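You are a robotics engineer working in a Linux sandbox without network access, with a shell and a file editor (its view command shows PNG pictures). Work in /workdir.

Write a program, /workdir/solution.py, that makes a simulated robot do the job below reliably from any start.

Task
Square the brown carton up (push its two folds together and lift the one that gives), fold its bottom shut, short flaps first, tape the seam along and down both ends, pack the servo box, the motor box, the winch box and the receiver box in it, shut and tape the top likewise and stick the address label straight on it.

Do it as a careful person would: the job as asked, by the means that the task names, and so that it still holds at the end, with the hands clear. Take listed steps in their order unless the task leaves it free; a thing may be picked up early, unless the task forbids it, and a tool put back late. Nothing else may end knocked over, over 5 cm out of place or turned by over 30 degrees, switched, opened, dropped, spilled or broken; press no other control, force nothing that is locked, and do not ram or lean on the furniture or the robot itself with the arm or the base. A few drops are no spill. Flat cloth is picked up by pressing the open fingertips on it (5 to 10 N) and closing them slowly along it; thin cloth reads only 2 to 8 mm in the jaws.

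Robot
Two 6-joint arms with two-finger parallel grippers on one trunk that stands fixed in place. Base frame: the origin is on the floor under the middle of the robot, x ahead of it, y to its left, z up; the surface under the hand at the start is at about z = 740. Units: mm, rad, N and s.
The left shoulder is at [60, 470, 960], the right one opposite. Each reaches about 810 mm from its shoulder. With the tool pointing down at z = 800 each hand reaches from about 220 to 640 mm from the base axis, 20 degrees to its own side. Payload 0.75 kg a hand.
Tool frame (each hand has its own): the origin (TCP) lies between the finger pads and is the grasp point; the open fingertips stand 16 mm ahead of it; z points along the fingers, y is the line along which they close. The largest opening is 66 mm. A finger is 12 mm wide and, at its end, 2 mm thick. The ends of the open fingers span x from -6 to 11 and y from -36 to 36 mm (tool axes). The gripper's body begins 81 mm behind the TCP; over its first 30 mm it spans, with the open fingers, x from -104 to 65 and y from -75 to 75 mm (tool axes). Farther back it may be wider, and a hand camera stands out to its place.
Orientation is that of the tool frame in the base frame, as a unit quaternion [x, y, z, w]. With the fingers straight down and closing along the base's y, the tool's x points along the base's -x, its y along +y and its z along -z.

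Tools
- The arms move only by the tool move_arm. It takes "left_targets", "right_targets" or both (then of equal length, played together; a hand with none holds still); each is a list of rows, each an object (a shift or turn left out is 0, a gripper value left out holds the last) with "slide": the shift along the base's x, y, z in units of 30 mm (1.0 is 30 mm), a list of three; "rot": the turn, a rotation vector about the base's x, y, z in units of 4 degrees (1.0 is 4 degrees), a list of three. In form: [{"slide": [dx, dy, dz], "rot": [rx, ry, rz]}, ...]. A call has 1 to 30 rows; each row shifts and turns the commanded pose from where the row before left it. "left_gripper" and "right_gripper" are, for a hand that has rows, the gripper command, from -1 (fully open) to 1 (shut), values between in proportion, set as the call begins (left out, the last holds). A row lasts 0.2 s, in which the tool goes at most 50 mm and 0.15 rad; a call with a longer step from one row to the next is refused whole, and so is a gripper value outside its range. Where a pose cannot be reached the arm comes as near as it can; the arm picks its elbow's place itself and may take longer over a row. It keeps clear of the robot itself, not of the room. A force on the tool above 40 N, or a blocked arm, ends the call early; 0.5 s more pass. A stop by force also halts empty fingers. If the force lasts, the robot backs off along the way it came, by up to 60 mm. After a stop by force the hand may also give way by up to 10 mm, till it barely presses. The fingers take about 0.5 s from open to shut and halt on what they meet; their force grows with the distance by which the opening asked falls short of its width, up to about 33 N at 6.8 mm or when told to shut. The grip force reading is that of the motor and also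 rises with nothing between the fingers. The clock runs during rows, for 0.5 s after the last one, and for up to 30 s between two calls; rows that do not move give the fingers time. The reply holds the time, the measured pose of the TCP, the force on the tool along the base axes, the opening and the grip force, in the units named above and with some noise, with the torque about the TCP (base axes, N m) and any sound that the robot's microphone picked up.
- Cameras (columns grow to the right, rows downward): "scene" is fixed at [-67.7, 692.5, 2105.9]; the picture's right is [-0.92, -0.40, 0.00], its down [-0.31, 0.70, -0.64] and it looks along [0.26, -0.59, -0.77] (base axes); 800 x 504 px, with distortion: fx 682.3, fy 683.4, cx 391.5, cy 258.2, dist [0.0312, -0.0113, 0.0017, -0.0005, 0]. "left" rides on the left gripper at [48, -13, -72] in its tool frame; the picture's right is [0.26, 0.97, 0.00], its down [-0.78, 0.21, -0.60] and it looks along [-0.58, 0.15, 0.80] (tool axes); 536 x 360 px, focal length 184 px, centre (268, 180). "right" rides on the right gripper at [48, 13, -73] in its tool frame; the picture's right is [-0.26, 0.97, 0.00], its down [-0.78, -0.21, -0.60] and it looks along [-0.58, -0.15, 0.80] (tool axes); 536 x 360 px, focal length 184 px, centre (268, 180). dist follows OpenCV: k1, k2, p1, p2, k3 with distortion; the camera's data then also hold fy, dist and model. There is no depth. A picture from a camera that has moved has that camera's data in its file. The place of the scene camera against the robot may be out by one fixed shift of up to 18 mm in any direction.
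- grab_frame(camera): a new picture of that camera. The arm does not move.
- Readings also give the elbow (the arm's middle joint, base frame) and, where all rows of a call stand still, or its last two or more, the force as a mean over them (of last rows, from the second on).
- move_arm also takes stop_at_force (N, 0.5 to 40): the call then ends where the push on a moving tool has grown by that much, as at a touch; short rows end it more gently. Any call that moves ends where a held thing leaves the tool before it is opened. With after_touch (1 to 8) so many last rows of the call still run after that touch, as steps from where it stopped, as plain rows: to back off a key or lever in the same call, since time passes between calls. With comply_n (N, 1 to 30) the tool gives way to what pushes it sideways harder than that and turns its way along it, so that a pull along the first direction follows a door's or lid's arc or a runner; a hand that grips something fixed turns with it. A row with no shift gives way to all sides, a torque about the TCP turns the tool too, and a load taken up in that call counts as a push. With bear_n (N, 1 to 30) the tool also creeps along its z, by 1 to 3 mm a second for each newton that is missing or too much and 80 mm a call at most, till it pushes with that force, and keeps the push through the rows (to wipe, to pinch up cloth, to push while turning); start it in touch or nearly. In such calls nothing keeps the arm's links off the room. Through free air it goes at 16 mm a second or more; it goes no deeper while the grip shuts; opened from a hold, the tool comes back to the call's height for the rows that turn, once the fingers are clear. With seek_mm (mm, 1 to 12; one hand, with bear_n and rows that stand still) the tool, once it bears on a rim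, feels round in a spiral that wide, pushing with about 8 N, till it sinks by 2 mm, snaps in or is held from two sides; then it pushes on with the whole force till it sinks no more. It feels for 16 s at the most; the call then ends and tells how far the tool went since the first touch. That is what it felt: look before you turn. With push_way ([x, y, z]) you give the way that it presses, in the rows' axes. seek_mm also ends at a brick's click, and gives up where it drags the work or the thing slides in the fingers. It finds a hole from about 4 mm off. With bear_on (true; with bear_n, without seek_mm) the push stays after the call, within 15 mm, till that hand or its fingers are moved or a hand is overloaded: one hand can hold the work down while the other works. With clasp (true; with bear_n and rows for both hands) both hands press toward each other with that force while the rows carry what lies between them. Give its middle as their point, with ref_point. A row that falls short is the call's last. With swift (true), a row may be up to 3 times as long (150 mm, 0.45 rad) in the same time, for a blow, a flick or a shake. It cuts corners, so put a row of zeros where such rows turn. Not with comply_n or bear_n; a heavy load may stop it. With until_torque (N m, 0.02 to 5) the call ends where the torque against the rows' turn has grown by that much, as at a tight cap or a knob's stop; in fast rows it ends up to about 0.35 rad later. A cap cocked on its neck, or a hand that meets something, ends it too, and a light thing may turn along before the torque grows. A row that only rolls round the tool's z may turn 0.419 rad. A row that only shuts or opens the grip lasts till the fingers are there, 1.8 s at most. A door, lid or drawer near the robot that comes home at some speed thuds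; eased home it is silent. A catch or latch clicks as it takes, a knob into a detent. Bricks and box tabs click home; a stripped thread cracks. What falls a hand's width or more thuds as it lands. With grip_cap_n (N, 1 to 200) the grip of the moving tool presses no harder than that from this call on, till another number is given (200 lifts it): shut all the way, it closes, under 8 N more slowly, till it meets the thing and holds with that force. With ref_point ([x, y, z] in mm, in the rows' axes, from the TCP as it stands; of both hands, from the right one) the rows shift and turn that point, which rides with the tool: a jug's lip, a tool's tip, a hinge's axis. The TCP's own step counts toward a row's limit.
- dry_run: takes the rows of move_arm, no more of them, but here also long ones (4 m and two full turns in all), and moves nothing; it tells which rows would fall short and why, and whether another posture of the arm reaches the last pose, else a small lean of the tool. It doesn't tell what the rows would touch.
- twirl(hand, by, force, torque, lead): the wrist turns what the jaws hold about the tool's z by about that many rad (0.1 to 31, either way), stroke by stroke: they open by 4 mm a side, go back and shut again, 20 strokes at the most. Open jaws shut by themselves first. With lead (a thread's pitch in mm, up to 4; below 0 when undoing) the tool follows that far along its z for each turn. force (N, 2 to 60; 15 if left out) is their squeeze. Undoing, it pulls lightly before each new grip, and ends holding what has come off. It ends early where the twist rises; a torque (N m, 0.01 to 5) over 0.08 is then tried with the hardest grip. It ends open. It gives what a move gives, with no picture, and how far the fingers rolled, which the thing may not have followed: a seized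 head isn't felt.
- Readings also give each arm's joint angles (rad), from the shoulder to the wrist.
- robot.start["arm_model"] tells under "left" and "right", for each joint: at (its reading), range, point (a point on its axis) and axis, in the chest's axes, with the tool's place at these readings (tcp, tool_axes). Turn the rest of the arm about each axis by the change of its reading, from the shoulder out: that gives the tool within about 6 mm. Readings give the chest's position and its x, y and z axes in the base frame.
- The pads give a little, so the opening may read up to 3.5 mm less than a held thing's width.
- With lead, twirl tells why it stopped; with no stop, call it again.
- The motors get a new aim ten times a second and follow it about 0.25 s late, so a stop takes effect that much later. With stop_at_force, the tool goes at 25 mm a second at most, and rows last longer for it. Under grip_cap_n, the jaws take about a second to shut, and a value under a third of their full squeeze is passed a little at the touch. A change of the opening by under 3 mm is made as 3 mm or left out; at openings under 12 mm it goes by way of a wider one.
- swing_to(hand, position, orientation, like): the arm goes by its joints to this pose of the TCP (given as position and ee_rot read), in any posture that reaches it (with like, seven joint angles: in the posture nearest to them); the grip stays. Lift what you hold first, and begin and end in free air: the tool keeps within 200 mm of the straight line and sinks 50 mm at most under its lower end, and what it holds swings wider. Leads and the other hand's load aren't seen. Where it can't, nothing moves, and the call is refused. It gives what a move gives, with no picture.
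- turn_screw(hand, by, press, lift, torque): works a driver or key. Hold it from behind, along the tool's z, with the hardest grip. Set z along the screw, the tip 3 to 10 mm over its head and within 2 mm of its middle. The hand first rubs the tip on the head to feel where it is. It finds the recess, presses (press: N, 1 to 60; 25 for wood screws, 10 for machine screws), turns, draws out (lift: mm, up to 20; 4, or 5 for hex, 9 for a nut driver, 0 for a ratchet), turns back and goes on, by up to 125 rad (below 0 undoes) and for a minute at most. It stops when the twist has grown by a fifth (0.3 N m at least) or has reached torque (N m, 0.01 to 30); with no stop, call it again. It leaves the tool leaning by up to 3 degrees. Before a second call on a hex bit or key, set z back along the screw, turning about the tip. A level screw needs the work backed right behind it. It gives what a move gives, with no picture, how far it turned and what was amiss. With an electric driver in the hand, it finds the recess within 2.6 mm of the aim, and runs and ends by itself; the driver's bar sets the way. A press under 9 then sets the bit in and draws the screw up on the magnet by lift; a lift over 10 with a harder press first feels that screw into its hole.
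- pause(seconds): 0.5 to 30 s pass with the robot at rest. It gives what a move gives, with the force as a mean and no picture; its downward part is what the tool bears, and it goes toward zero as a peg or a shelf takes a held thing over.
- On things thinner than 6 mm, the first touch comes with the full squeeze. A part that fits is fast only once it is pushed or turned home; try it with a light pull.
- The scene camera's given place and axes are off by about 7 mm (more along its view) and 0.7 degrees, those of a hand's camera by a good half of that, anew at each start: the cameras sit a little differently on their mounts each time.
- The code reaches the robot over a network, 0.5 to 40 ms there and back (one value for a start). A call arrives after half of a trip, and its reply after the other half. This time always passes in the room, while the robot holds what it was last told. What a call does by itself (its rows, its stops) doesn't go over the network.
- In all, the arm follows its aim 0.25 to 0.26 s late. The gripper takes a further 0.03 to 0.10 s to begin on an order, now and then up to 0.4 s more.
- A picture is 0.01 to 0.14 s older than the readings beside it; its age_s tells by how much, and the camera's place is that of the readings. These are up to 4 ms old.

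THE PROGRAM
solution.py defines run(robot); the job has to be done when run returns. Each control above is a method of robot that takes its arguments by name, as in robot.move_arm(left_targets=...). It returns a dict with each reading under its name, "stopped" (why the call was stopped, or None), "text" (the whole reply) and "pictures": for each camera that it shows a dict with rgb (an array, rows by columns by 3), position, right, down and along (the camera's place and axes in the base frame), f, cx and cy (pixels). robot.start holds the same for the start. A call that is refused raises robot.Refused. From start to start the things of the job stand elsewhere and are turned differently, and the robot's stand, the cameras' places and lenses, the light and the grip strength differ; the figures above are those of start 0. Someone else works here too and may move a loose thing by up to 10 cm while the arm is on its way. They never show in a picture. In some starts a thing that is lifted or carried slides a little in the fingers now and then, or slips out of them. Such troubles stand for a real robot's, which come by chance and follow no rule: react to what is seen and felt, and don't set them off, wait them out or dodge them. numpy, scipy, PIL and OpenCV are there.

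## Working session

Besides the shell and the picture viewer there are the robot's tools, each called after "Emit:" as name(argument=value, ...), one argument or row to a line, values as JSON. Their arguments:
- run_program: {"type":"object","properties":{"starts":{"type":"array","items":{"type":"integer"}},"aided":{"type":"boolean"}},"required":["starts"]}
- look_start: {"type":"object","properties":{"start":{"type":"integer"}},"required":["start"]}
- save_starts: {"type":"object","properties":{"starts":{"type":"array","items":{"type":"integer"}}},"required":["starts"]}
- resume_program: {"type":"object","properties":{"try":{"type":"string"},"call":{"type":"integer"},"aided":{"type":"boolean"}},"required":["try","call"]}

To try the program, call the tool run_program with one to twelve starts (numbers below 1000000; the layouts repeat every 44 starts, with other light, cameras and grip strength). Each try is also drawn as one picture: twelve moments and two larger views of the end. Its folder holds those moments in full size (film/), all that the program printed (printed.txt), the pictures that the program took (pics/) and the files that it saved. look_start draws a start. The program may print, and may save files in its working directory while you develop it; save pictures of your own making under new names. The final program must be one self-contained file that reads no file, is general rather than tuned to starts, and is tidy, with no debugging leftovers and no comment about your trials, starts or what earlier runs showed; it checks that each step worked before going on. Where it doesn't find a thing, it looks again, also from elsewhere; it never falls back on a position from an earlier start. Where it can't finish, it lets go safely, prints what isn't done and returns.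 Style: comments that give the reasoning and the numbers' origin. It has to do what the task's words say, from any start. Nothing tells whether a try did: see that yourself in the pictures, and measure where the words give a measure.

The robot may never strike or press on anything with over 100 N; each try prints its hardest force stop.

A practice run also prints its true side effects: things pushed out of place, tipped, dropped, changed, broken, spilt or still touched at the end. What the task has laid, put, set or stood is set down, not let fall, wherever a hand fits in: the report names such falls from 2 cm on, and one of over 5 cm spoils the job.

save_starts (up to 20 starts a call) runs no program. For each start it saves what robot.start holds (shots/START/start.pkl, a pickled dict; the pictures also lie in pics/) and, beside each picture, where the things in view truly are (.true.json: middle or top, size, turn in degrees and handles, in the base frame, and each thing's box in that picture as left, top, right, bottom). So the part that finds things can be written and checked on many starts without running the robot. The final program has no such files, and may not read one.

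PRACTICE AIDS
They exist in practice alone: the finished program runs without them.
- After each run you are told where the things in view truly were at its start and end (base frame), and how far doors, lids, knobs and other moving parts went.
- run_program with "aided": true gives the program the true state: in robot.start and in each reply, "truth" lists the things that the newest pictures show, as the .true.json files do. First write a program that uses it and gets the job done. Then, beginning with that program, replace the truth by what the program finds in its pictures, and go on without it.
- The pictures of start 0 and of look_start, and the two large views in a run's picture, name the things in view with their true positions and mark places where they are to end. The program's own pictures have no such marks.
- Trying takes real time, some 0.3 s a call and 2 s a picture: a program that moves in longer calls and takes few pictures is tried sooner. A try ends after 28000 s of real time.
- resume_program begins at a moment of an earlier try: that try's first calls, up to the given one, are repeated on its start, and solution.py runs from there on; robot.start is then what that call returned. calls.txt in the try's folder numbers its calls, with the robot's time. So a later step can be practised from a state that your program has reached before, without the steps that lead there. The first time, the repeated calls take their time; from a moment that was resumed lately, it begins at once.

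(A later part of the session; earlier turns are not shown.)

```bash
cd /workdir; cat src/p8_steps.py | sed -n 520,945p
```

```text
def aimed(job, angle, x, z):
    """The tool's pose with the roller at (x, z) of the rim, and the gun pointing `angle` down from the seam."""
    K = job.carton.rim
    return placed(ROLLER, K.R @ ry(angle * RAD) @ rx(np.pi / 2), K([x, 0, z])) @ job.held['tape gun'][1].inv()


def tape_plan(job):
    way = [aimed(job, *stop) for stop in ((130, END + 45, -66), (130, END + 28, -66), (130, END, TOP), (86, 100, TOP),
                                          (86, -END, TOP), (30, -END, 0), (30, -END, -45))]
    plan = job.plan(job.right, [way[:2]], beyond=way[2:])
    if min(abs(q[4]) for q in job.right.traced(plan.posture, between(way)) or [[0] * 6]) < 0.25:
        raise Trouble('the wrist would come straight along the seam')
    return plan


def run_tape(job, plan):
    """One strip: up the right end, along the seam and down the left end.

    A stop is the gun's angle and the roller's x and z. The gun twists in the jaws like a spring, so
    held aslant to the card it evens out the roller's push. The tape takes from about 4 N on.
    """
    body, left, right = job.body, job.left, job.right
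    aside = 0

    def roll(way, force, *stops, step=7):
        """Gives what was heard. The push takes the soft arm off the seam by some 10 mm, which is made up for."""
        nonlocal aside
        K = job.carton.rim
        body.push(right, [aimed(job, *stop).shifted(-aside * K.R[:, 1]) for stop in stops], step=step,
                  bear_n=force, push_way=(K.R @ way).tolist())
        aside = np.clip(aside + K.local(job.pose('tape gun')(ROLLER))[1], -16, 16)
        return body.reply.get('heard', '')

    def free(way, *stops):
        """Off the card. The push has left the arm's aim some 18 mm inside it, which is taken back first."""
        nonlocal aside
        right.lag, aside = np.zeros(6), 0
        body.carry(right, [right.pose.shifted(job.carton.rim.R @ way * -18)], within=None, step=7)
        for stop in stops:
            body.carry(right, [aimed(job, *stop)], step=7, within=3)

    job.enter(plan)
    views = [job.see(camera) for camera in ('scene', 'left', 'right')]
    job.track('carton', views, 4)
    job.track('tape gun', views, 8)
    body.carry(right, [aimed(job, 130, END + 28, -66), aimed(job, 130, END + 3, -66)], step=10)
    job.unchecked = True
    # The push builds up slowly, so the roller first stands for two seconds.
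    roll(-X, 5, *[(130, END, -66)] * 10)
    roll(-X, 5, (130, END, 4), step=4)
    # The roller has to be well over the edge before it is pressed down, or it drops behind it and jams.
    free(-X, (120, END + 3, TOP + 4), (86, END - 31, TOP + 3))
    roll(-Z, 5.5, *[(86, END - 31, TOP)] * 7)
    for x in (65, 20, -20):
        roll(-Z, 5.5, (86, x, TOP))
    if right.width > 27:
        raise Trouble('the roller has jammed')

    # The tape now holds the flaps. The left hand makes way, and holds the carton beside the seam.
    K = job.carton.rim
    job.lift_off(left)
    pin_down(job, K, ((-70, 62), (-50, 62)), leans((-60, -75, -90), (45, 55, 65), (0, 180), K.R))
    for x in (-70, 14 - END):
        roll(-Z, 5.5, (86, x, TOP))
    free(-Z, (70, 8 - END, TOP + 4), (45, -END - 4, TOP), (30, -END - 3, -2))
    # The twist takes the roller up to 25 mm lower than it is asked to go. It stands till tape is heard to come off the roll.
    for z in (-2, 2, 5):
        if 'rip' in roll(X, 5.5, *[(30, -END, z)] * 10):
            break
    roll(X, 5.5, (30, -END, -31), step=2.5)
    # Tipped forward, the gun brings its blade on to the tape.
    for angle in (40, 48, 54, 60, 66):
        if 'snap' in roll(X, 4, (angle, -END, -31), step=5):
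            break
    free(X, (55, -END - 30, -38), (55, -END - 40, 40))
    body.carry(right, [aimed(job, 75, -END - 40, 110)], step=15)
    job.lift_off(left)
    retreat(body, left, Z * 35)


def pin_down(job, top, spots, axes=None):
    """The left fingertips press on one of these spots of a level face, and stay there.

    They lie side by side; one under the other, the lower one's thin end would dig into the card.
    """
    job.body.hands({job.left: 0})
    paths = [[placed(TIP, R, top([x, y, z])) for z in (35, 7)] for x, y in spots
             for R in axes or leans((-55, -80, -105), (40, 52, 64), (0, 180))]
    job.body.go(job.left, job.reach(job.left, paths, job.everything(), []).path[1], step=8, within=2)
    job.bear(job.left, 20)


def tape_shows(job, view):
    """For three spots down each end and twelve along the seam: whether the view shows tape on them."""
    spots = [(side * (LONG + CARD) / 2, z) for side in (-1, 1) for z in (-12, -26, -40)] + [(x, CARD) for x in range(-110, 111, 20)]
    points = job.carton.rim([[(x, y, z) for y in (-12, 12, -40, 40)] for x, z in spots])
    pixels, depth = view.pixels(points), view.camera().local(points)[..., 2]
    clear = (np.abs(view.cast(job.things(), pixels.reshape(-1, 2))[0].reshape(depth.shape) - depth) < 12) & (sampled(view.clear, pixels) > 0.99)
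    looks = sampled(cv2.blur(view.image, (3, 3)), pixels)
    orange, light = tint(looks).sum(-1), looks[..., 0]
    # Tape is more orange than the card beside it by 0.2 to 0.7, bare card by under 0.06. Only tape glares.
    return clear.all(1) & ((orange[:, :2].min(1) - orange[:, 2:].mean(1) > 0.12) | (light[:, :2].min(1) > 1.15 * light[:, 2:].max(1)))


def check_tape(job):
    """The hands look at the ends and the seam till tape has shown all along."""
    K, shown, before = job.carton.rim, np.zeros(18, bool), job.carton
    job.carton = before.folded(dict.fromkeys(before.upper_flaps, np.pi / 2))
    job.taped.add(before.up)
    seam, end, askance = (40, 0, (15, 30), 0), (115, -15, (45, 55), 20), (115, -15, (40, 60), 45)
    # Half in the glare of a lamp, tape looks like card; so there are more views than it mostly takes.
    for arm, (x, z, tilts, aside) in zip((job.left, job.left, job.right, job.right, job.left, job.right),
                                         (seam, end, end, seam, askance, askance)):
        inward = K.yaw / RAD + 180 * (arm is job.right) - aside
        try:
            view = job.look(arm, K([-arm.side * x, 0, z]), (inward - 15, inward, inward + 15), tilts, (210, 270), gaze=10)
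        except Trouble:
            continue
        job.track('carton', [view], 3)
        shown |= tape_shows(job, view)
        if shown.all():
            break
    job.unchecked = False
    # A gap in the strip is two spots long at the least; a single one may have been hidden.
    if shown[:6].all() and shown[6:].sum() > 10:
        job.sealed.add(before.up)
    elif shown[6:].sum() < 6:
        job.taped.remove(before.up)
        job.carton = before


def shut_and_tape(job):
    fold_shut(job)
    for attempt in range(3):
        try:
            take_gun(job)
            plan = tape_plan(job)
            break
        except Trouble:
            if attempt == 2:
                raise
            let_go(job, job.right)
    run_tape(job, plan)
    put_gun_back(job)


# ---------------------------------------------------------------- turning the carton over

@patient
def slide_shut(job, place, yaw):
    """Both open hands clasp the shut carton's ends and take it along the table."""
    body = job.body
    line = job.carton.rim @ Pose((0, 0, -26))
    end = Pose(vec(*place, line.p[2]), rz(yaw - np.pi / 2))
    way = [line.toward(end, t) for t in (0, 0.33, 0.67, 1)]
    body.hands({arm: OPEN for arm in body.arms})
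    plans = []
    for arm in body.arms:
        side, options = -arm.side, []
        for face, tilt, aslant in product((1, -1), (80, 70, 60, 50), (0, 18)):
            R = rx(side * aslant * RAD) @ ry(-side * tilt * RAD) @ frame(-side * X, y=face * Y)
            tool = placed(TIP, R, (side * (LONG / 2 + 10), 0, 0))
            off = tool.shifted(X * side * 14)
            options.append([way[0] @ off @ Pose((0, 0, -35)), way[0] @ off] + [step @ tool for step in way] + [end @ off])
        plans.append(job.reach(arm, options))
    paths = dict(zip(body.arms, job.confirm('carton', *plans)))
    body.move({arm: path[1:3] for arm, path in paths.items()}, step=8)
    if body.move({arm: path[2:3] * 8 + path[3:-1] for arm, path in paths.items()}, step=12, press=body.arms, clasp=True, bear_n=3):
        raise Trouble('the hands were stopped while they held the carton')
    job.carton = job.carton.moved(end @ line.inv())
    for arm in body.arms:
        arm.lag = np.zeros(6)
    body.move({arm: path[-1:] for arm, path in paths.items()}, step=6)
    for arm in body.arms:
        retreat(body, arm, -60 * arm.pose.R[:, 2])


@patient
def lay_down(job, place):
    """Takes the near flap that the carton stands on by its right end, and lays the carton on its far wall.

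    No other part of the shut carton fits the jaws. The inner finger pushes the short flap aside
    and wedges between the two, so the carton is pinned down while it goes in and comes out.
    """
    body, left, right = job.body, job.left, job.right
    carton = job.carton
    K = carton.rim
    edge = vec(*K([0, WIDE / 2 + CARD / 2, 0])[:2], TABLE)
    paths = []
    for yaw, tilt in product((5, -5, 15), (24, 30)):
        way = tumbled(carton, edge, K.R[:, 1], place, yaw * RAD, ((5, 0.05), (20, 0.25), (45, 0.6), (70, 0.9), (90, 1)))
        grip = Pose(vec(*K([LONG / 2 - 8, -WIDE / 2, 0])[:2], TABLE + 42), K.R @ ry(-tilt * RAD) @ frame(-X, x=-Z))
        held = [step.pose @ carton.pose.inv() @ grip for step in way]
        paths.append([grip @ Pose((0, 0, -60)), grip @ Pose((0, 0, -40)), grip] + held + [held[-1] @ Pose((0, 0, -60))])
    body.hands({right: 34})
    plan = job.reach(right, paths)
    path, = job.confirm('carton', plan)
    pin_down(job, job.carton.rim, [(-85, -62)])
    body.go(right, path[1], step=10, within=2)
    body.go(right, path[2], step=4, within=3)
    pinch_flaps(job, right)
    job.lift_off(left)
    retreat(body, left, vec(-20, 150, 90))
    job.carton = job.carton.moved(path[-2] @ path[2].inv())
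    body.carry(right, path[3:-1], within=None, step=10)
    pin_down(job, Pose(job.carton.middle + Z * (WIDE + CARD) / 2, rz(job.carton.yaw)), [(-25, 85)])
    body.grip(right, 16)
    body.go(right, path[-1], step=6)
    job.lift_off(left)
    retreat(body, left, vec(-20, 190, 110))


# ---------------------------------------------------------------- packing

def height(box):
    return 2 * np.abs(box.pose.R[2]) @ box.half


def box_grips(box, slants):
    """Tool poses on a box, in its own frame. A slant leans the fingers toward the camera, about the jaws' line."""
    up = np.argmax(np.abs(box.pose.R[2]))
    point = box.pose.p + Z * max(box.half[up] - 14, 20 - box.half[up])
    return [box.pose.inv() @ Pose(point, frame(-Z, y=way * box.pose.R[:, k]) @ ry(slant * RAD))
            for k in range(3) if k != up and box.half[k] < 27 for way in (1, -1) for slant in slants]


def from_above(pose):
    return [pose.shifted(Z * 55), pose]


def free_slot(job):
    """The top of the lower of two stacks, in the rim's frame. The hand fits in only along the carton's middle line."""
    slots = [vec(54, 0, CARD - HIGH), vec(-54, 0, CARD - HIGH)]
    for name in job.packed:
        x, _, z = job.carton.rim.local(job.pose(name).p) + Z * height(job.block(name)) / 2
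        if z > slots[int(x < 0)][2]:
            slots[int(x < 0)] = vec(np.sign(x) * np.clip(abs(x), 44, 64), 0, z)
    return min(slots, key=lambda slot: round(slot[2]))


def into_carton(job, box, grip):
    """The ways in which the hand can bring a box to its slot: along its fingers, with its back toward the middle."""
    K, slot, hand = job.carton.rim, free_slot(job), box.pose @ grip
    under = Pose(box.pose.p - Z * height(box) / 2, frame(Z, y=hand.R[:, 1]))
    ends = [K @ Pose(slot, rz(flip)) @ under.inv() @ hand for flip in (0, np.pi)]
    return [[end.shifted(Z * 205 - K.R[:, 0] * slot[0] * 0.7), end] for end in ends]


def ease(plans):
    """How comfortable plans are, in mm of clearance; a nearly stretched arm counts as tight."""
    return min(min(plan.room, 3 + min(map(plan.arm.slack, plan.path)) / 8) for plan in plans)


def packing_plans(job, name, box):
    """The right hand's way to a box and from there into the carton."""
    others = job.room(without=[name]) + job.carton.blocks()

    def plans(grip):
        return (job.plan(job.right, [from_above(box.pose @ grip)], others, []),
                job.plan(job.right, into_carton(job, box, grip), job.everything(), [], enough=8))

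    return max(possible(plans, box_grips(box, (8, 15, 22, -24, -32))), key=ease)


def relay_plans(job, name):
    """The left hand's way to a box and from there to a spot where the right hand can take it."""
    box, board = job.block(name), job.block('board')
    others = job.room(without=[name]) + job.carton.blocks()
    long = box.pose.R[:, np.argmax(box.half * (np.abs(box.pose.R[2]) < 0.5))]
    R = rz(np.arctan(long[0] / long[1])) @ box.pose.R

    def plans(y):
        spot = vec(job.home['board'].p[0] - 60, y, TABLE)
        outside = np.max(np.abs(board.pose.local(spot)[:2]) - board.half[:2])
        there = Block(Pose(spot + Z * (height(box) / 2 + height(board) * (outside < 0)), R), 2 * box.half)
        if -25 < outside < 45 or any(np.linalg.norm((job.pose(n).p - spot)[:2]) < 85 for n in GOODS if n != name):
            raise Trouble('there is no free spot for the %s' % name)
        onward = ease(packing_plans(job, name, there))
        both = max(possible(lambda grip: [job.plan(job.left, [from_above(b.pose @ grip)], others, []) for b in (box, there)],
                            box_grips(box, (0, 18, 32, -18, -32, -45))), key=ease)
        return min(onward, ease(both)) - abs(y) / 200, both

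    return max(possible(plans, np.arange(-125, 101, 25)), key=lambda found: found[0])[1]


def put_box_back(job, name):
    arm, pose = job.held[name]
    grip = job.origin[name] @ pose.inv()
    travel(job.body, arm, grip.shifted(Z * 55), job.everything(), margin=15, within=2)
    set_box_down(job, name, grip.shifted(Z * 55), grip)


def set_box_down(job, name, above, end):
    body, arm = job.body, job.held[name][0]
    body.carry(arm, [end.toward(above, 0.5)], step=12)
    body.carry(arm, [end.shifted(Z * 6)], step=10)
    job.touch(arm)
    job.leave(name)
    body.grip(arm, min(OPEN, arm.width + 15))
    arm.lag = np.zeros(6)
    body.go(arm, end.toward(above, 0.5), above, step=12)


def carry_box(job, name, take, put):
    """Picks a box up and sets it down, along two planned paths."""
    body, arm, box = job.body, take.arm, job.block(name)
    if put.room < -job.leeway:
        raise Trouble('there is no room to put the %s down' % name)
    width = 2 * np.abs(take.path[1].R[:, 1] @ box.pose.R) @ box.half
    (above, grip), = job.confirm(name, job.enter(take))
    body.go(arm, grip, step=10, within=2)
    if not width - 6 < body.grip(arm, width - 7) < width + 3:
        raise Trouble('the %s is not in the jaws' % name)
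    job.origin[name] = job.pose(name)
    job.take(name, arm, np.array([[0, 0, 0, np.linalg.norm(box.half) - 6]]), take.path[1].inv() @ box.pose)
    body.carry(arm, [above], step=10)
    job.enter(put)
    above, end = job.confirm('carton', put)[0] if arm is job.right else put.path
    job.track(name, job.glance(name), 3)
    set_box_down(job, name, above, end)


@patient
def pack_box(job, name):
    """What the right hand cannot reach with ease, the left one first brings nearer."""
    job.body.hands({arm: OPEN for arm in job.body.arms})
    try:
        plans = packing_plans(job, name, job.block(name))
    except Trouble:
        plans = None
    if plans and ease(plans) > (6 if name in job.origin else 9.5) - 2 * job.leeway:
        carry_box(job, name, *plans)
    else:
        job.park(job.right)
        carry_box(job, name, *relay_plans(job, name))
        retreat(job.body, job.left, vec(-20, 170, 130))


# ---------------------------------------------------------------- the label

LABEL = SIZES['label'][0]
BITE = 14.0      # how far the fingertips reach over the label's end
LABEL_BALLS = np.array([(x, y, -x / 6, 11) for x in (20, 60, 100) for y in (-30, 0, 30)])


def label_place(job):
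    """The middle of the left top flap, along the seam."""
    return job.carton.rim @ Pose((0, WIDE / 4, CARD))


def laying(job, grip):
    """The way down, for a hand's pose on the label's near end. The far end lands first and then stays where it is."""
    third, slope, poses = LABEL / 3, 32 * RAD, []
    for droop, above in ((46, 25), (46, 0), (30, 0), (15, 0), (0, 0)):
        near = third * (2 * ry(droop * RAD) + ry(slope)) @ -X + (LABEL / 2, 0, above)
        poses.append(label_place(job) @ Pose(near, ry(slope)) @ grip)
    return poses


@patient
def take_label(job):
    """Pinches the end that stands out of the feeder, and draws the label off."""
    body, left, feeder = job.body, job.left, job.pose('feeder')

    def plans(grip):
        low, shut = (feeder @ Pose((x - LABEL / 2, 0, z), ry(25 * RAD)) @ grip for x, z in ((1, 6), (3, 16)))
        take = [low.shifted(-feeder.R[:, 0] * 40), low, shut, shut.shifted(feeder.R @ vec(-100, 0, 70))]
        return job.plan(left, [take], job.everything(), []), job.plan(left, [laying(job, grip)]), grip

    grips = [placed(TIP, R, (BITE, 0, 0)) for R in leans((0, -15, -30), [90], (90, 270))]
    take, _, grip = max(possible(plans, grips), key=lambda found: ease(found[:2]))
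    body.hands({left: 22})
    path, = job.confirm('feeder', job.enter(take))
    body.go(left, path[1], step=6, within=1.5)
    body.go(left, path[2], step=3, grips={left: 0}, rest=3)
    job.take('loose label', left, LABEL_BALLS, grip.inv())
    body.go(left, path[3], step=6)


@patient
def stick_label(job):
    """The right fingertips stick the label's far end down, the left hand lets go, and the rest is pressed on."""
    body, left, right = job.body, job.left, job.right

    def hover():
        return job.reach(left, [laying(job, job.held['loose label'][1].inv())])

    job.confirm('carton', hover())
    # The label is too thin to be felt in the jaws, and the left camera sees only its edge.
    views = [job.look(right, label_place(job)([0, 0, 50]), (110, 140, 170), (25, 45), (200, 260)), job.see('scene')]
    job.track('carton', views, 3)
    match = job.track('loose label', views, 4)
    if match.shown > 25 and match.part < 0.2:
        job.forget('loose label')
        raise Trouble('the label is not in the jaws')
    path, K = hover().path, label_place(job)
    body.go(left, path[1], step=5, within=1.5)
    body.go(left, *path[2:], step=4, within=1.5)
    job.forget('loose label')
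    job.packed['label'] = job.carton.pose.inv() @ K
    body.hands({right: 0})
    press_label(job, 1)
    body.go(left, path[-1].shifted(Z * 5), step=2, grips={left: 13}, rest=3)
    body.go(left, path[-1].shifted(K.R @ vec(-30, 0, 9)), step=4)
    retreat(body, left, K.R @ vec(-30, 0, 60), vec(0, 120, 60))
    press_on(job, (0, -1))


def press_label(job, third):
    """Leaves the right fingertips pressing on one of the label's thirds."""
    spot = job.pose('label') @ Pose((third * LABEL / 3, 0, 0))
    plan = job.reach(job.right, [[placed(TIP, R, spot([0, 0, z])) for z in (30, 5)]
                                 for R in leans((40, 70, 100), (0, 15, 30), (0, 90, 180, 270))])
    job.body.go(job.right, plan.path[1], step=8, within=2)
    job.bear(job.right, 8)


def press_on(job, thirds):
    job.body.hands({job.right: 0})
    for third in thirds:
        if job.right.bearing:
            job.lift_off(job.right)
        press_label(job, third)
    job.lift_off(job.right)
```

```bash
cd /workdir; cat src/p7_know.py src/p9_run.py
```

```text
# ---------------------------------------------------------------- keeping track of the things

class Moved(Trouble):
    """A thing is not where the step was planned for."""


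GUN_BLOCKS = ([((-154, -30, -29), (-15, -4, 18), Pose()), ((60, -63, -29), (154, -10, 29), Pose())]
              + [((-53, -22, -29), (53, 22, 25), Pose((40, 7.5, 0), rz(k * np.pi / 4))) for k in range(4)])


class Job:
    """The robot and what is known about the things."""

    def __init__(self, robot):
        self.body = Body(robot)
        self.left, self.right = self.body.arms
        self.eyes = self.carton = None
        self.last_seen = None      # the carton as the pictures last showed it
        self.places = {}           # name: pose, of what lies about
        self.packed = {}           # name: pose in the carton's frame
        self.held = {}             # name: arm and pose in its tool frame
        self.unsure = []           # what the survey has not shown clearly
        self.home = {}             # name: pose at the start
        self.origin = {}           # name: pose to put it back to
        self.taped = set()         # the carton's ends whose flaps are held down by tape
        self.sealed = set()        # those on which the strip has been seen to be whole
        self.unchecked = False     # whether tape has been run since it was last looked at
        self.leeway = 3            # by how many mm the hand's balls, which are on the large side, may overlap a thing

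    # ---- what is where

    def pose(self, name):
        if name == 'carton':
            return Pose(self.carton.middle, self.carton.pose.R)
        if name in self.held:
            return self.held[name][0].pose @ self.held[name][1]
        return self.carton.pose @ self.packed[name] if name in self.packed else self.places[name]

    def block(self, name):
        return Block(self.pose(name), SIZES[name])

    def set_walls(self):
        """The leaflet leans back from behind the feeder, and a wall stands beyond the gun."""
        x, y, _ = self.places['feeder'].p
        self.leaflet = span(Pose((x + 95, y, TABLE), ry(25 * RAD)), (0, -540, 0), (300, -70, 320))
        self.wall = span(Pose((0, y - 870, TABLE)), (-400, -300, -300), (1200, 0, 1200))

    def room(self, without=()):
        """Everything that lies about, but for the carton."""
        feeder = self.places['feeder']
        blocks = [span(feeder, (-36, -61, -75), (88, 61, 2)), span(feeder, (-58, -39, -2), (0, 39, 2)), self.leaflet, self.wall]
        if 'tape gun' in self.places:
            blocks += [span(self.places['tape gun'] @ part, low, high) for low, high, part in GUN_BLOCKS]
        return blocks + [self.block(name) for name in self.places if name in SIZES and name not in without]

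    def everything(self):
        return self.room() + self.carton.blocks() if self.carton else UNSEEN_ROOM

    def things(self, without=None):
        found = [Thing(SHAPES[name], self.pose(name)) for name in (*self.places, *self.packed, *self.held) if name != without]
        return found + [CartonThing(self.carton)] * (without != 'carton')

    # ---- looking

    def begin(self):
        self.eyes = Eyes(self.body)
        things, matches = calibrate(self.eyes, survey(self.body, self.eyes))
        for arm in self.body.arms:
            arm.goal = arm.correct(self.eyes.joints[arm.hand].x).pose
        self.carton = self.last_seen = things.pop('carton').carton
        self.places = {name: thing.pose for name, thing in things.items()}
        self.set_walls()
        self.unsure = [name for name in things if matches[name].score < 0.6]

    def see(self, camera):
        return self.eyes.view(*self.eyes.shoot(camera))

    def glance(self, name):
        """Views from the scene camera, and from those hands that have the thing before their cameras."""
        names, middle = ['scene'], self.pose(name).p
        for arm in self.body.arms:
            local = (arm.pose @ nominal_mount(arm.hand)).local(middle)
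            if local[2] + (130 if name == 'carton' else 50) > 0.7 * np.linalg.norm(local[:2]):
                names.append(arm.hand)
        return [self.see(camera) for camera in names]

    def look(self, arm, point, bearings, tilts=(15, 35), distances=(300, 360), gaze=19):
        """Takes an empty hand to where its camera sees a point along one of these directions; gives that view.

        The point then lies `gaze` degrees from the tool's axis; from 27 on the fingers are in the way.
        """
        mount, options = nominal_mount(arm.hand), []
        upright = ry(gaze * RAD)
        for R, distance in product(leans(bearings, tilts, (0, 90, 180, 270)), distances):
            options.append([placed(mount.p, R @ upright, point - R[:, 2] * distance)] * 2)
        plan = self.plan(arm, options, self.everything(), [], enough=30)
        if plan.room < 15:
            raise Trouble('the %s hand has no room to look from there' % arm.hand)
        travel(self.body, arm, plan.posture, self.everything(), step=45)
        self.body.hands({arm: OPEN})
        return self.see(arm.hand)

    def guess(self, name, spread, state=None):
        """A thing as it is thought to be, or in another state, free to move as far as it can."""
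        if name in self.held:
            arm, pose = self.held[name]
            return HeldThing(SHAPES[name], arm.pose, state or pose, spread)
        if name != 'carton':
            return Thing(SHAPES[name], state or self.pose(name), spread * ON_TABLE)
        carton = state or self.carton
        flaps = {flap: 7 if flap in carton.loose_flaps else 1.5
                 for flap in CartonThing.FLAPS if carton.shear > 20 * RAD and flap[1] not in self.taped}
        return CartonThing(carton, spread * ON_TABLE, 1 if self.taped else 6, flaps)

    def accept(self, name, thing):
        if name == 'carton':
            self.carton = self.last_seen = thing.carton
        elif name in self.held:
            arm, before = self.held[name]
            self.held[name] = arm, arm.pose.inv() @ thing.pose
            arm.load[:, :3] = self.held[name][1](before.local(arm.load[:, :3]))
        elif name in self.packed:
            self.packed[name] = self.carton.pose.inv() @ thing.pose
        else:
            self.places[name] = thing.pose

    def track(self, name, views, spread=8, thorough=False):
        """Fits a thing near where it is thought to be, and takes that in unless the views speak against it."""
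        others = self.things(name)
        match, thing = likeliest(views, others, [self.guess(name, spread)])

        def consider(states):
            nonlocal match, thing
            rival = likeliest(views, others, [self.guess(name, spread, state) for state in states], (5, 2, 1.2), 1)
            if rival[0].support > match.support + 20:
                match, thing = rival

        # Edges draw the fit only from near by, so a thing's other shapes and swivels are tried one by one.
        if name in self.held and match.part < 0.85:
            consider([Pose(R=ry(a * RAD)) @ self.held[name][1] for a in (-45, -30, -15, 15, 30, 45)])
        if name == 'carton' and match.part < 0.88 and not self.taped:
            consider([thing.carton.sheared(shear) for shear in thing.carton.shear + vec(-20, -10, -5, 5, 10) * RAD if shear > 0])
        for flap in thing.carton.upper_flaps[::-1] if name == 'carton' and thorough and self.carton.up else ():
            if flap in thing.carton.loose_flaps and flap[1] not in self.taped:
                consider([thing.carton.folded({flap: a * RAD}) for a in (-25, 0, 25, 55, 90) if abs(a - thing.carton.fold(flap)) > 18])
        if match.part > 0.6:
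            self.accept(name, thing)
        return match

    def states(self, name):
        """The ways in which a thing may have come to rest."""
        if name == 'carton':
            cartons = [self.carton] + [self.last_seen] * (self.last_seen is not self.carton)
            if not self.taped:
                cartons += [c.sheared(shear * RAD) for c in cartons for shear in ((42, 54, 66, 78, 90) if c.up else (3, 14, 28, 42, 56, 70))]
            return [self.guess(name, 15, c) for c in cartons]
        pose = self.pose(name)
        if name not in GOODS:
            return [self.guess(name, 15)]
        levels = [TABLE, TABLE + SIZES['board'][2]]
        return [self.guess(name, 15)] + [self.guess(name, 15, Pose((*pose.p[:2], z + np.abs(R[2]) @ SIZES[name] / 2), R))
                                         for R in (np.eye(3), ry(np.pi / 2), rx(np.pi / 2)) for z in levels]

    def hunt(self, name, views, far):
        """Searches the views for a thing in each of its states, up to `far` from where it was."""
        others, views = self.things(name), [view.frozen() for view in views]
        step, turns = (9, range(-75, 91, 15)) if name in GOODS else (12, range(-40, 41, 10) if far < 200 else range(-180, 180, 12))
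        candidates = (thing for state in self.states(name)
                      for thing in search(views, others, state, patch(far, far, step), np.array(turns) * RAD)[:3])
        match, thing = likeliest(views, others, candidates, enough=0.85 if name == 'carton' else 0.7)
        if match.part > 0.6 and match.shown > 20:
            self.accept(name, thing)
        return match

    def find(self, name, arms=None, spread=8):
        """Makes sure of where a thing is; if need be, those of the arms that are free go and look from other sides."""
        views = self.glance(name)
        free = [arm for arm in arms or (self.right, self.left) if arm.load is None and not arm.bearing]
        sides = [(arm, -arm.side * bearing) for bearing in (60, 0, 120) for arm in free]
        while True:
            match = self.track(name, views, spread, True)
            # It is sought as far as someone may have moved it; in the last looks, as far as it may have fallen.
            far = 130 if len(sides) > 1 else 240
            if name not in self.held and match.part < 0.75 and self.hunt(name, views, far).support > match.support:
                match = self.track(name, views, spread, True)
            if match.sure or not sides:
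                break
            arm, bearing = sides.pop(0)
            try:
                views.append(self.look(arm, self.pose(name).p, (bearing - 30, bearing, bearing + 30)))
            except Trouble:
                pass
        if match.score < 0.5:
            raise Trouble('the %s is not to be seen' % name)
        self.review(views, name)

    def review(self, views, seen):
        """Others work here too: searches for whatever else ought to show in these views and does not."""
        names, things = list(self.places), self.things()
        for name, match in zip(names, fit([view.frozen() for view in views], things, things[:len(names)], [2])):
            if name != seen and match.shown > 40 and match.part < 0.25:
                self.hunt(name, views, 130)

    def confirm(self, name, *plans):
        """Looks once more from the beginning of the plans, and gives their paths, shifted with the thing."""
        before, match = self.pose(name), self.track(name, self.glance(name), 5)
        if match.refuted:
            self.find(name, [plan.arm for plan in plans])
            raise Moved
        if max(np.divide(before.gap(self.pose(name)), (8, 6 * RAD))) > 1:
            raise Moved
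        return [[self.pose(name) @ before.inv() @ pose for pose in plan.path] for plan in plans]

    # ---- moving among them

    def plan(self, arm, options, keep=None, work=None, **more):
        """The best of these paths; see `choose`. The carton is the work unless told otherwise."""
        return choose(self.body, arm, options, self.room() if keep is None else keep,
                      self.carton.blocks() if work is None else work, **more)

    def enter(self, plan):
        """Takes the arm to the beginning of a planned path."""
        if plan.room < -self.leeway:
            raise Trouble('the %s hand has no room for its next step' % plan.arm.hand)
        travel(self.body, plan.arm, plan.posture, self.everything(), margin=15, within=2)
        return plan

    def reach(self, arm, *options, **more):
        return self.enter(self.plan(arm, *options, **more))

    def bear(self, arm, force):
        """Leaves the hand pressing down."""
        arm.bearing = True
        self.body.play({arm: [arm.goal] * 12}, press=[arm], bear_n=force, push_way=[0, 0, -1], bear_on=True)

    def lift_off(self, arm, aside=0):
        """Bearing down leaves the soft arm's aim up to 6 cm low, so the hand has to be seen to rise before it goes on."""
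        arm.bearing = False
        self.body.go(arm, arm.pose.shifted(Z * 35 + aside), step=12, within=6)

    def touch(self, arm):
        """Lets the fingertips down till they rest, and gives the hand's pose there."""
        self.body.push(arm, [arm.goal] * 8, bear_n=4, push_way=[0, 0, -1])
        arm.goal, arm.lag = arm.pose, np.zeros(6)      # the next move then begins without a jerk
        return arm.pose

    def take(self, name, arm, balls, pose):
        """Notes that a thing is in the jaws, at a pose in the tool frame; `balls` lie round it in its own frame."""
        self.places.pop(name, None)
        self.held[name], arm.load = (arm, pose), arm.holding(balls, pose).load

    def leave(self, name, pose=None):
        self.places[name] = pose or self.pose(name)
        self.forget(name)

    def forget(self, name):
        self.held.pop(name)[0].load = None

    def park(self, arm):
        travel(self.body, arm, PARKED[arm.hand], self.everything(), step=45)


def patient(step):
    """Begins a step anew when its thing turns out to have moved while the arm was on its way."""
    def again(*args):
        for _ in range(4):
            try:
                return step(*args)
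            except Moved:
                pass
        raise Trouble('the work does not stay where it is seen')
    return again

# ---------------------------------------------------------------- the whole job

def let_go(job, arm):
    """Frees a hand after a step that went wrong, and takes it back the way that its fingers point."""
    body, name = job.body, next((name for name, (holder, _) in job.held.items() if holder is arm), None)
    if arm.bearing:
        job.lift_off(arm)
    arm.lag = np.zeros(6)
    if name == 'loose label':      # it would stick wherever it was put
        return retreat(body, arm, Z * 50)
    if name and arm.width < max(10, arm.asked + 1.5):
        pose = job.pose(name)
        job.leave(name, Pose((*pose.p[:2], job.origin[name].p[2]), job.origin[name].R))
    if name in job.held:
        retreat(body, arm, Z * 120)
        put_box_back(job, name) if name in GOODS else put_gun_back(job)
    elif arm.pose.p[2] < TABLE + 300:
        if arm.width > arm.asked + 0.7:
            body.grip(arm, min(OPEN, arm.width + 20))
        retreat(body, arm, -55 * arm.pose.R[:, 2], Z * 70)


def free_hands(job):
    """Takes both hands out of the work and out of each other's way, as far as that can be done."""
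    for action, arm in product((let_go, Job.park), (job.right, job.left)):
        for _ in range(3):
            try:
                action(job, arm)
                break
            except Trouble:
                pass


def pursue(job, next_step):
    """Does the step that the state of things calls for, and looks again, till there is none."""
    tried = Counter()
    while max(tried.values(), default=0) < 9:
        step = next_step
        try:
            step, *args = next_step(job, tried) or [None]
            if not step:
                return
            step(job, *args)
            job.leeway = 3
        except Trouble as trouble:
            print('Once more, as %s.' % trouble)
            job.leeway += 1.5
            free_hands(job)
        tried[step] += 1
    raise Trouble('one of its steps fails again and again')


def surveying(job, tried):
    if not job.carton:
        return (Job.begin,)
    while job.unsure:
        job.find(job.unsure[-1])
        job.unsure.pop()
    job.home = dict(job.places)


def seen_carton(job):
    job.find('carton')
    return job.carton


def opening(job, tried):
    carton = seen_carton(job)
    if carton.shear < (6.5 if tried[open_carton] >= tried[crack_carton] else 4.2) * RAD:
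        return (crack_carton, *((21, 0), (23, -3), (18, 2), (26, 0))[tried[crack_carton] % 4])
    if not carton.up:
        return (open_carton,) if carton.shear < 40 * RAD else (tip_up, 'bottom', tipping_place(job), TURNING_YAW)


def shutting(job, tried):
    if 'tape gun' in job.origin:
        job.find('tape gun', [job.right])
        if not gun_at(job, job.origin['tape gun']) and tried[return_gun] < 3:
            return (return_gun,)
        del job.origin['tape gun']
    carton, place = seen_carton(job), work_place(job)
    if not carton.up:
        return (tip_up, 'top', place, WORK_YAW) if job.taped else opening(job, tried)
    if job.unchecked:
        return (check_tape,)
    if carton.up in job.sealed:
        return None
    if carton.up in job.taped and tried[check_tape] > 3:      # a fifth strip would not do what four have not done
        return print('The tape on the carton\'s %s could not be seen to be whole.' % carton.up)
    folds = [carton.fold(flap) for flap in carton.upper_flaps]
    if max(folds[2:]) > 22:
        return (shut_and_tape,) if carton.near(place, WORK_YAW, 28, 8) or tried[slide_shut] > 2 else (slide_shut, place, WORK_YAW)
    if not job.taped and (max(folds[:2]) < 15 or carton.shear < 76 * RAD):
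        return square_up if carton.near(place, WORK_YAW, 60, 25) else shift_carton, place, WORK_YAW
    if carton.near(place, WORK_YAW, *((20, 6) if tried[shift_carton] < 3 else (30, 9))):
        return (shut_and_tape,)
    return shift_carton, place, WORK_YAW


def turning_over(job, tried):
    carton, place = seen_carton(job), turning_place(job)
    if carton.up == 'bottom':
        return (lay_down, place + (15, 0)) if carton.near(place, TURNING_YAW, 30, 10) else (slide_shut, place, TURNING_YAW)
    if not carton.up:
        return tip_up, 'top', packing_place(job), PACKING_YAW
    if not carton.near(packing_place(job), PACKING_YAW, 25, 10):
        return shift_carton, packing_place(job), PACKING_YAW


def packing(name):
    def next_step(job, tried):
        job.find(name)
        if np.all(np.abs(job.carton.rim.local(job.pose(name).p)[:2]) < (LONG / 2, WIDE / 2)):
            job.packed[name] = job.carton.pose.inv() @ job.places.pop(name)
        else:
            return pack_box, name
    return next_step


def labelling(job, tried):
    seen_carton(job)
    if 'loose label' in job.held:
        return (stick_label,)
    if 'label' not in job.packed:
        job.find('feeder')
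        return (take_label,)
    K = label_place(job)
    views = [job.look(job.right, K.p, (60, 100, 140), (10, 30), (220, 280)), job.see('scene')]
    job.track('carton', views, 3)
    # A part that still stands up does not show where it would lie.
    if job.track('label', views).part < 0.85 and tried[press_on] < 2:
        return press_on, (1, 0, -1)
    off, askew = label_place(job).gap(job.pose('label'))
    print('The label lies %.0f mm from the middle of its flap and %.0f degrees from straight.' % (off, askew / RAD))


STAGES = ([('find the things', surveying), ('open the carton', opening), ('square it up, shut and tape its bottom', shutting),
           ('turn it over', turning_over)] + [('pack the ' + name, packing(name)) for name in GOODS]
          + [('shut and tape its top', shutting), ('stick the label on', labelling)])


def run(robot):
    job, stages = Job(robot), list(STAGES)
    try:
        while stages:
            pursue(job, stages[0][1])
            del stages[0]
    except Trouble as trouble:
        print('Stopped, as %s. Not done: %s.' % (trouble, '; '.join(what for what, _ in stages)))
    free_hands(job)
    job.body.hands({arm: OPEN for arm in job.body.arms})
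```

```bash
cd /workdir; cat src/p4_plan.py src/p2_arm.py
```

```text
# ---------------------------------------------------------------- finding a way

def between(poses, step=25.0):
    """The poses with more of them put in between."""
    out = [poses[0]]
    for a, b in zip(poses, poses[1:]):
        d, angle = a.gap(b)
        n = int(np.ceil(max(1, d / step, angle * 200 / step)))
        out += [a.toward(b, (i + 1) / n) for i in range(n)]
    return out


class Space:
    """How clear an arm's postures are of the things, the table and the other arm."""

    def __init__(self, body, arm, blocks):
        self.arm, self.other = arm, body.other(arm).balls()
        self.blocks = Blocks(list(blocks) + [span(Pose(), (-400, -1200, 600), (1400, 1200, TABLE))]
                             + [span(Pose(), (-400, -700, 600), (175, 700, 820))]
                             + [span(a.shoulder, (-100, -75, -250), (60, 75, -70)) for a in body.arms])

    def room(self, q):
        balls = self.arm.balls(q)
        return min(self.blocks.clearance(balls), apart(balls, self.other) - 10)

    def free(self, a, b, need):
        """Whether the straight way in the joints keeps the clearance that `need` asks for."""
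        n = int(np.abs(b - a) @ REACH / 18) + 2
        steps = (a + t * (b - a) for t in np.random.default_rng(0).permutation(np.linspace(0, 1, n)))
        return all(self.room(q) >= need(q) for q in steps)

    def handy(self, q, like):
        """Whether rows of tool poses can lead through a posture: wrist and elbow bent, and the wrist off the shoulder's axis."""
        out = np.hypot(*self.arm.shoulder.local(self.arm.chain(q)[2])[:2])
        return joint_room(q) > 0.1 and q[4] * np.sign(like[4]) > 0.25 and q[2] > 0.6 and out > 130 and q[1] + q[2] > 0

    def way(self, a, b, margin):
        """Postures from a to b, from two random trees. Near ends that are tight themselves the margin is eased."""
        ends = [(q, self.room(q) - 1.5) for q in (a, b)]

        def need(q):
            return min([margin] + [r + 0.04 * max(0, np.abs(q - e) @ REACH - 60) for e, r in ends])

        if self.free(a, b, need):
            return [a, b]
        rng = np.random.default_rng(1)
        trees = [[a]], [[b]]
        for k in range(4000):
            mine, theirs = trees[k % 2], trees[1 - k % 2]
            aim = mine[rng.integers(len(mine))][-1]
            if k % 3 == 0 or k < 12:      # most ways out lead up, or back along the fingers
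                here = self.arm.forward(aim)
                aim = self.arm.follow(here.shifted(Z * rng.uniform(20, 120) - here.R[:, 2] * rng.uniform(0, 60)), aim)
            else:
                aim = aim + rng.normal(size=6) * rng.choice([25, 60, 130]) / REACH
            near, meet = (min(tree, key=lambda branch: np.abs(branch[-1] - aim) @ REACH) for tree in (mine, theirs))
            if self.handy(aim, a) and self.free(near[-1], aim, need):
                mine.append(near + [aim])
                if self.free(aim, meet[-1], need):
                    path = (mine[-1] + meet[::-1])[::1 if k % 2 else -1]
                    return self.shortened(self.shortened(path, need)[::-1], need)
        raise Trouble('the %s arm finds no free way' % self.arm.hand)

    def shortened(self, path, need):
        path = [a + t * (b - a) for a, b in zip(path, path[1:]) for t in (0, 0.33, 0.67)] + path[-1:]
        kept = [0]
        while kept[-1] < len(path) - 1:
            i = kept[-1]
            kept.append(next(j for j in range(len(path) - 1, i, -1) if j == i + 1 or self.free(path[i], path[j], need)))
        return [path[i] for i in kept]

    def gate(self, a, b, margin):
        """A posture between a and b with room to swing the wrist through straight."""
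        level = a[4] / (a[4] - b[4])
        for lift, stretch in product((0, 0.25, 0.5), (0, 0.4)):
            for t in sorted(np.linspace(0, 1, 7), key=lambda t: abs(t - level)):
                ends = [a + t * (b - a) - vec(0, lift, stretch, 0, 0, 0) for _ in range(2)]
                ends[0][4], ends[1][4] = 0.35 * np.sign(a[4]), 0.35 * np.sign(b[4])
                if self.handy(ends[0], a) and self.arm.forward(ends[0]).p[0] > 180 and self.free(*ends, lambda q: margin + 10):
                    return ends[0]
        raise Trouble('the %s arm has no room to turn its wrist over' % self.arm.hand)


# About how far the hand's parts go, in mm, for a radian of each joint.
REACH = vec(550, 550, 450, 180, 250, 110)


def swing(body, arm, way, step=35.0):
    """Moves the arm through these postures, straight in its joints."""
    track = []
    for a, b in zip(way, way[1:]):
        poses = [arm.forward(a + t * (b - a)) for t in np.linspace(0, 1, 9)]
        d, angle = np.max([p.gap(n) for p, n in zip(poses, poses[1:])], axis=0) * 8
        n = int(np.ceil(max(1, d / step, angle * 280 / step, np.abs(b - a).max() * 250 / step)))
        track += [a + (b - a) * (i + 1) / n for i in range(n)]
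    if body.play({arm: track + track[-1:]}):
        raise Trouble('the %s arm met something on its way' % arm.hand)


def retreat(body, arm, *shifts, step=18.0):
    """Takes the fingertips away by these steps. Where the wrist would come straight or to a stop, it is kept stiff."""
    way = [arm.joints]
    for shift in shifts:
        n = int(np.linalg.norm(shift) / 20) + 1
        for _ in range(n):
            before = way[-1]
            aim = arm.forward(before).shifted(shift / n)
            q = arm.follow(aim, before)
            if (q[4] * np.sign(before[4]) < min(0.3, abs(before[4])) or joint_room(q) < min(0.08, joint_room(before))
                    or arm.slack(aim) < 8):
                q = before.copy()
                for _ in range(5):
                    J = arm.jacobian(q)[:3]
                    q[:3] += np.linalg.solve(J @ J.T + 900 * np.eye(3), J @ (aim(TIP) - arm.forward(q)(TIP)))
            way.append(q)
    swing(body, arm, way, step + 3)


def travel(body, arm, goal, blocks, margin=22.0, within=None, step=35.0):
    """Takes the arm round the things to a posture, or to a pose in the nearest posture."""
    if isinstance(goal, Pose):
        choice = arm.postures(goal)
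        if not choice:
            raise Trouble('the %s arm cannot reach its place' % arm.hand)
        goal = min(choice, key=lambda q: np.abs(q - arm.joints) @ REACH)
    space = Space(body, arm, blocks)
    if arm.joints[4] * goal[4] < 0:
        swing(body, arm, space.way(arm.joints, space.gate(arm.joints, goal, margin), margin), step)
        body.turn_wrist_over(arm)
    swing(body, arm, space.way(arm.joints, goal, margin), step)
    if within:
        end = arm.forward(goal)
        if max(np.multiply(arm.pose.gap(end), (1, 150))) > within:
            body.go(arm, end, within=within)


Plan = namedtuple('Plan', 'arm path posture room')


def choose(body, arm, options, blocks, work=(), beyond=(), enough=15.0, step=30.0):
    """The best of several lists of poses, with the posture to begin it in and its clearance.

    `blocks` must be kept clear of all along; `work` is what the fingers are meant to touch, so only
    the rest of the hand must keep clear of it, and only in the first two poses. Poses `beyond`
    the path's end need only be within reach.
    """
    space = Space(body, arm, blocks)
    work = Blocks(work) if work else None
    best = None
    for poses in options:
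        for q in arm.postures(poses[0]):
            dense = between(poses, step)
            track = arm.traced(q, dense)
            if not track or not arm.traced(track[-1], between([poses[-1], *beyond], step)):
                continue
            # Soft joints track badly at full stretch, next to a stop and with a straight wrist.
            score = -np.abs(q - arm.joints) @ REACH / 700
            score -= max(0, 35 - min(arm.slack(p) for p in poses)) / 4
            score -= max(0, 0.3 - min(joint_room(t) for t in track)) * 25
            score -= max(0, 0.4 - min(abs(t[4]) for t in track)) * 50
            room = enough
            for k, t in enumerate(track):
                if best and score + room < best[0]:
                    break
                balls = arm.balls(t)
                body_balls = balls[balls[:, 3] > 6]
                room = min(room, space.blocks.clearance(body_balls), apart(balls, space.other) - 5)
                if work and k <= len(between(poses[:2], step)) - 1:
                    room = min(room, work.clearance(balls[balls[:, 3] > 11.5]))
            if not best or score + room > best[0]:
                best = score + room, Plan(arm, poses, q, room)
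    if not best:
        raise Trouble('the %s arm has no posture for its next step' % arm.hand)
    return best[1]


def possible(plan, cases):
    """What `plan` gives for those cases that it can deal with."""
    found = []
    for case in cases:
        try:
            found.append(plan(case))
        except Trouble as trouble:
            last = trouble
    if not found:
        raise last
    return found

# ---------------------------------------------------------------- moving

class Trouble(Exception):
    """A step cannot be done or did not work."""


# The joints as fitted to their readings: springs that sag under the arm's weight, with a friction
# that lets them trail their aim, the more so the more they carry.
STIFF = vec(215, 215, 215, 80, 165, 80)      # N m a radian
WEIGHTS = vec(9.7, 3.8, 2.7)                 # N at elbow, wrist and tool
FRICTION, LOAD_FRICTION = vec(0.18, 0.69, 0.32, 0.16, 0.25, 0.21) * RAD, 0.41
ROWS = 30                                    # the most in one call
OPEN = 66.0


@lru_cache(maxsize=None)
def hand_balls(width):
    """The gripper as balls (x, y, z, radius) in the tool frame, from its data and its pictures."""
    balls = []
    for s in (1, -1):
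        for z, half_x, r, gap in ((14.5, 4, 1.5, 0), (8, 5, 3, 0), (-3, 7, 4.5, 1), (-14, 8, 6.5, 2),
                                  (-27, 10, 9, 3), (-42, 14, 11, 4), (-56, 17, 11, 5), (-70, 14, 11, 5)):
            balls += [(2 + x, s * (width / 2 + gap + r), z, r) for x in (-half_x, half_x)]
    balls += [(x, y, -91, 13) for x in (-12, 12) for y in np.linspace(-64, 64, 7)]       # rail
    balls += [(52, y, -82, 15) for y in (-12, 12)]                                       # camera
    balls += [(x, y, z, r) for x, z, r in ((-45, -128, 14), (-70, -128, 17), (-88, -118, 17), (-95, -107, 11))
              for y in (r - 25, 25 - r)]                                                 # its stalk
    balls += [(0, 0, z, 30) for z in (-125, -160, -195)]                                 # wrist
    return np.array(balls, float)


class Arm(Links):
    def __init__(self, hand):
        super().__init__(hand)
        self.told = Links(hand)        # the arm as the robot takes it to be
        self.offset = np.zeros(6)      # true joint angle minus its reading
        self.lag = np.zeros(6)         # aim minus reading, but for the sag
        self.goal = None               # the true pose last asked for
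        self.asked = OPEN              # the opening last asked for
        self.load = None               # balls round what it holds, in the tool frame
        self.bearing = False           # whether it was left pressing down

    def correct(self, errors):
        """Takes in the errors of its six readings (degrees) and of its shoulder's pose."""
        self.offset, self.shoulder = errors[:6] * RAD, self.told.shoulder @ nudge(errors[6:])
        return self

    def holding(self, balls=None, pose=Pose()):
        """The arm as it stands now, bare or with the balls of a thing at a pose in its tool frame."""
        arm = copy(self)
        arm.load = None if balls is None else np.column_stack([pose(balls[:, :3]), balls[:, 3]])
        return arm

    def read(self, reply):
        self.q = np.array(reply[self.hand + '_joint angles'])[[0, 1, 3, 4, 5, 6]]
        self.width = reply[self.hand + '_gripper_width']

    @property
    def joints(self):
        return self.q + self.offset

    @property
    def pose(self):
        return self.forward(self.joints)

    def balls(self, q=None):
        """Hand, load and links as balls in the base frame."""
        tool, elbow, wrist = self.chain(self.joints if q is None else q)
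        own = hand_balls(round(self.width))
        own = own if self.load is None else np.vstack([own, self.load])
        t = np.linspace(0.1, 1, 7)[:, None]
        links = np.vstack([wrist + t * (elbow - wrist), elbow + t[:5] * (self.shoulder.p - elbow)])
        return np.vstack([np.column_stack([tool(own[:, :3]), own[:, 3]]), np.column_stack([links, [42.0] * len(links)])])

    def sag(self, q):
        """How far the arm's weight takes each joint past its aim."""
        def energy(q):
            tool, elbow, wrist = self.chain(q)
            return WEIGHTS @ (elbow[2], wrist[2], tool.p[2]) / 1000

        return (energy(q) - np.array([energy(q + 1e-4 * e) for e in np.eye(6)])) / 1e-4 / STIFF

    def lead(self, lag, q):
        """The part of a lag that friction accounts for. A little too small a lead converges; too large a one would hunt."""
        most = 0.9 * (FRICTION + LOAD_FRICTION * np.abs(self.sag(q)))
        return np.clip(lag, -most, most)

    def braced(self, pose, force, standing=False):
        """What to ask of the soft arm so that it is at `pose` while its tips push with `force`.

        While the arm stands, friction carries the load on its three pitch joints.
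        """
        q = self.follow(pose, self.joints)
        give = self.jacobian(q) @ force / 1000 / STIFF
        return self.forward(q + give * (vec(1, 0, 0, 1, 0, 1) if standing else 1))


class Body:
    """Both arms, commanded in true poses."""

    def __init__(self, robot):
        self.robot = robot
        self.left, self.right = self.arms = Arm('left'), Arm('right')
        self.take(robot.start)
        for arm in self.arms:
            arm.goal = arm.pose

    def take(self, reply):
        self.reply = reply
        for arm in self.arms:
            arm.read(reply)

    def call(self, control, **arguments):
        try:
            self.take(getattr(self.robot, control)(**arguments))
        except self.robot.Refused as refusal:
            raise Trouble('the robot refused a move (%s)' % refusal)

    def other(self, arm):
        return self.right if arm is self.left else self.left

    def play(self, tracks, press=(), unled=(), grips=None, rest=0, **options):
        """Runs one pose or posture a row for each arm in `tracks`; tells why it stopped, or None.

        The aim is raised by the sag, and led by the friction in the way that each joint moves.
        An arm in `press` is meant to be held back by something, so its lag is taken as real. For
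        a free arm any lag beyond the friction is a drift or a load, and is made up for.
        """
        count = max(len(t) for t in tracks.values())
        for first in range(0, count, ROWS - rest):
            call, aims = dict(options), {}
            for arm, track in tracks.items():
                q, lag = arm.q, arm.lag
                before = arm.told.forward(q + lag - arm.sag(q))
                rows = []
                for k in range(first, min(first + ROWS - rest, count)):
                    to = track[min(k, len(track) - 1)]
                    arm.goal = to if isinstance(to, Pose) else arm.forward(to)
                    step = (arm.follow(to, q + arm.offset) if isinstance(to, Pose) else to) - arm.offset - q
                    q = q + step
                    lag = arm.lead(lag + 8 * step, q) * (arm not in unled)
                    aim = arm.told.forward(q + lag - arm.sag(q))
                    slide, rot = aim.p - before.p, turn_of(aim.R @ before.R.T)
                    # A row may go 50 mm and 0.15 rad; what is left over goes into the next one.
                    part = min(1, 49 / (np.linalg.norm(slide) + 1e-9), 0.147 / (np.linalg.norm(rot) + 1e-9))
                    before = before.toward(aim, part)
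                    rows.append({'slide': (part * slide / 30).tolist(), 'rot': (part * rot / (4 * RAD)).tolist()})
                aims[arm] = arm.told.follow(before, q)
                call[arm.hand + '_targets'] = rows + [{'slide': [0, 0, 0]}] * rest
            for arm, width in (grips or {}).items():
                arm.asked = width
                call[arm.hand + '_gripper'] = float(np.clip(1 - 2 * width / OPEN, -1, 1))
            self.call('move_arm', **call)
            stopped = self.reply['stopped']
            for arm, aim in aims.items():
                lag = aim - arm.q + arm.sag(arm.q)
                arm.lag = lag if arm in press else arm.lead(lag, arm.q)
                if stopped:      # the robot then aims at where it is
                    arm.goal, arm.lag = arm.pose, arm.sag(arm.q)
            if stopped:
                return stopped
        return None

    def move(self, paths, step=30.0, **options):
        """Straight pieces through the given poses, the arms keeping time with each other."""
        tracks = {arm: [] for arm in paths}
        at = {arm: arm.goal if arm in options.get('press', ()) else arm.pose for arm in paths}
        for k in range(max(len(p) for p in paths.values())):
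            to = {arm: path[min(k, len(path) - 1)] for arm, path in paths.items()}
            gaps = [at[arm].gap(to[arm]) for arm in paths]
            n = int(np.ceil(max(1, *[max(d / step, a / min(0.12, step / 150)) for d, a in gaps])))
            for arm in paths:
                tracks[arm] += [at[arm].toward(to[arm], (i + 1) / n) for i in range(n)]
            at = to
        return self.play(tracks, **options)

    def go(self, arm, *path, within=None, **options):
        """Moves one arm; with `within` it then corrects till it is that near (mm)."""
        stopped = self.move({arm: path}, **options)
        for _ in range(4 if within else 0):
            d, a = arm.pose.gap(path[-1])
            if stopped or (d < within and a < within / 150):
                break
            stopped = self.move({arm: [path[-1]]})
        return stopped

    def carry(self, arm, path, within=2, **options):
        """Moves a hand that holds something."""
        if self.go(arm, *path, within=within, **options):
            raise Trouble('the %s hand was stopped or lost its hold' % arm.hand)

    def push(self, arm, path, **options):
        """Moves one arm against something that holds it back."""
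        if self.move({arm: path}, press=[arm], **options):
            raise Trouble('the %s hand was stopped' % arm.hand)

    def turn_wrist_over(self, arm):
        """Next to a straight wrist the tool's poses do not tell its two rolls apart, so this goes by the joints."""
        q = arm.q * vec(1, 1, 1, 1, -1, 1)
        to = arm.told.forward(q)
        self.call('swing_to', hand=arm.hand, position=to.p.tolist(), orientation=Rot.from_matrix(to.R).as_quat().tolist(),
                  like=np.insert(q, 2, 0).tolist())
        arm.goal, arm.lag = arm.pose, q - arm.q + arm.sag(arm.q)
        if np.abs(q - arm.q).max() > 0.2:
            raise Trouble('the %s wrist does not turn over' % arm.hand)

    def hands(self, widths, **options):
        """Sets the openings while the arms stand still."""
        call = {}
        for arm, width in widths.items():
            if width != arm.asked or options:
                arm.asked = width
                call[arm.hand + '_targets'] = [{'slide': [0, 0, 0]}] * 3
                call[arm.hand + '_gripper'] = float(np.clip(1 - 2 * width / OPEN, -1, 1))
        if call:
            self.call('move_arm', **call, **options)

    def grip(self, arm, width, **options):
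        self.hands({arm: width}, **options)
        return arm.width
```

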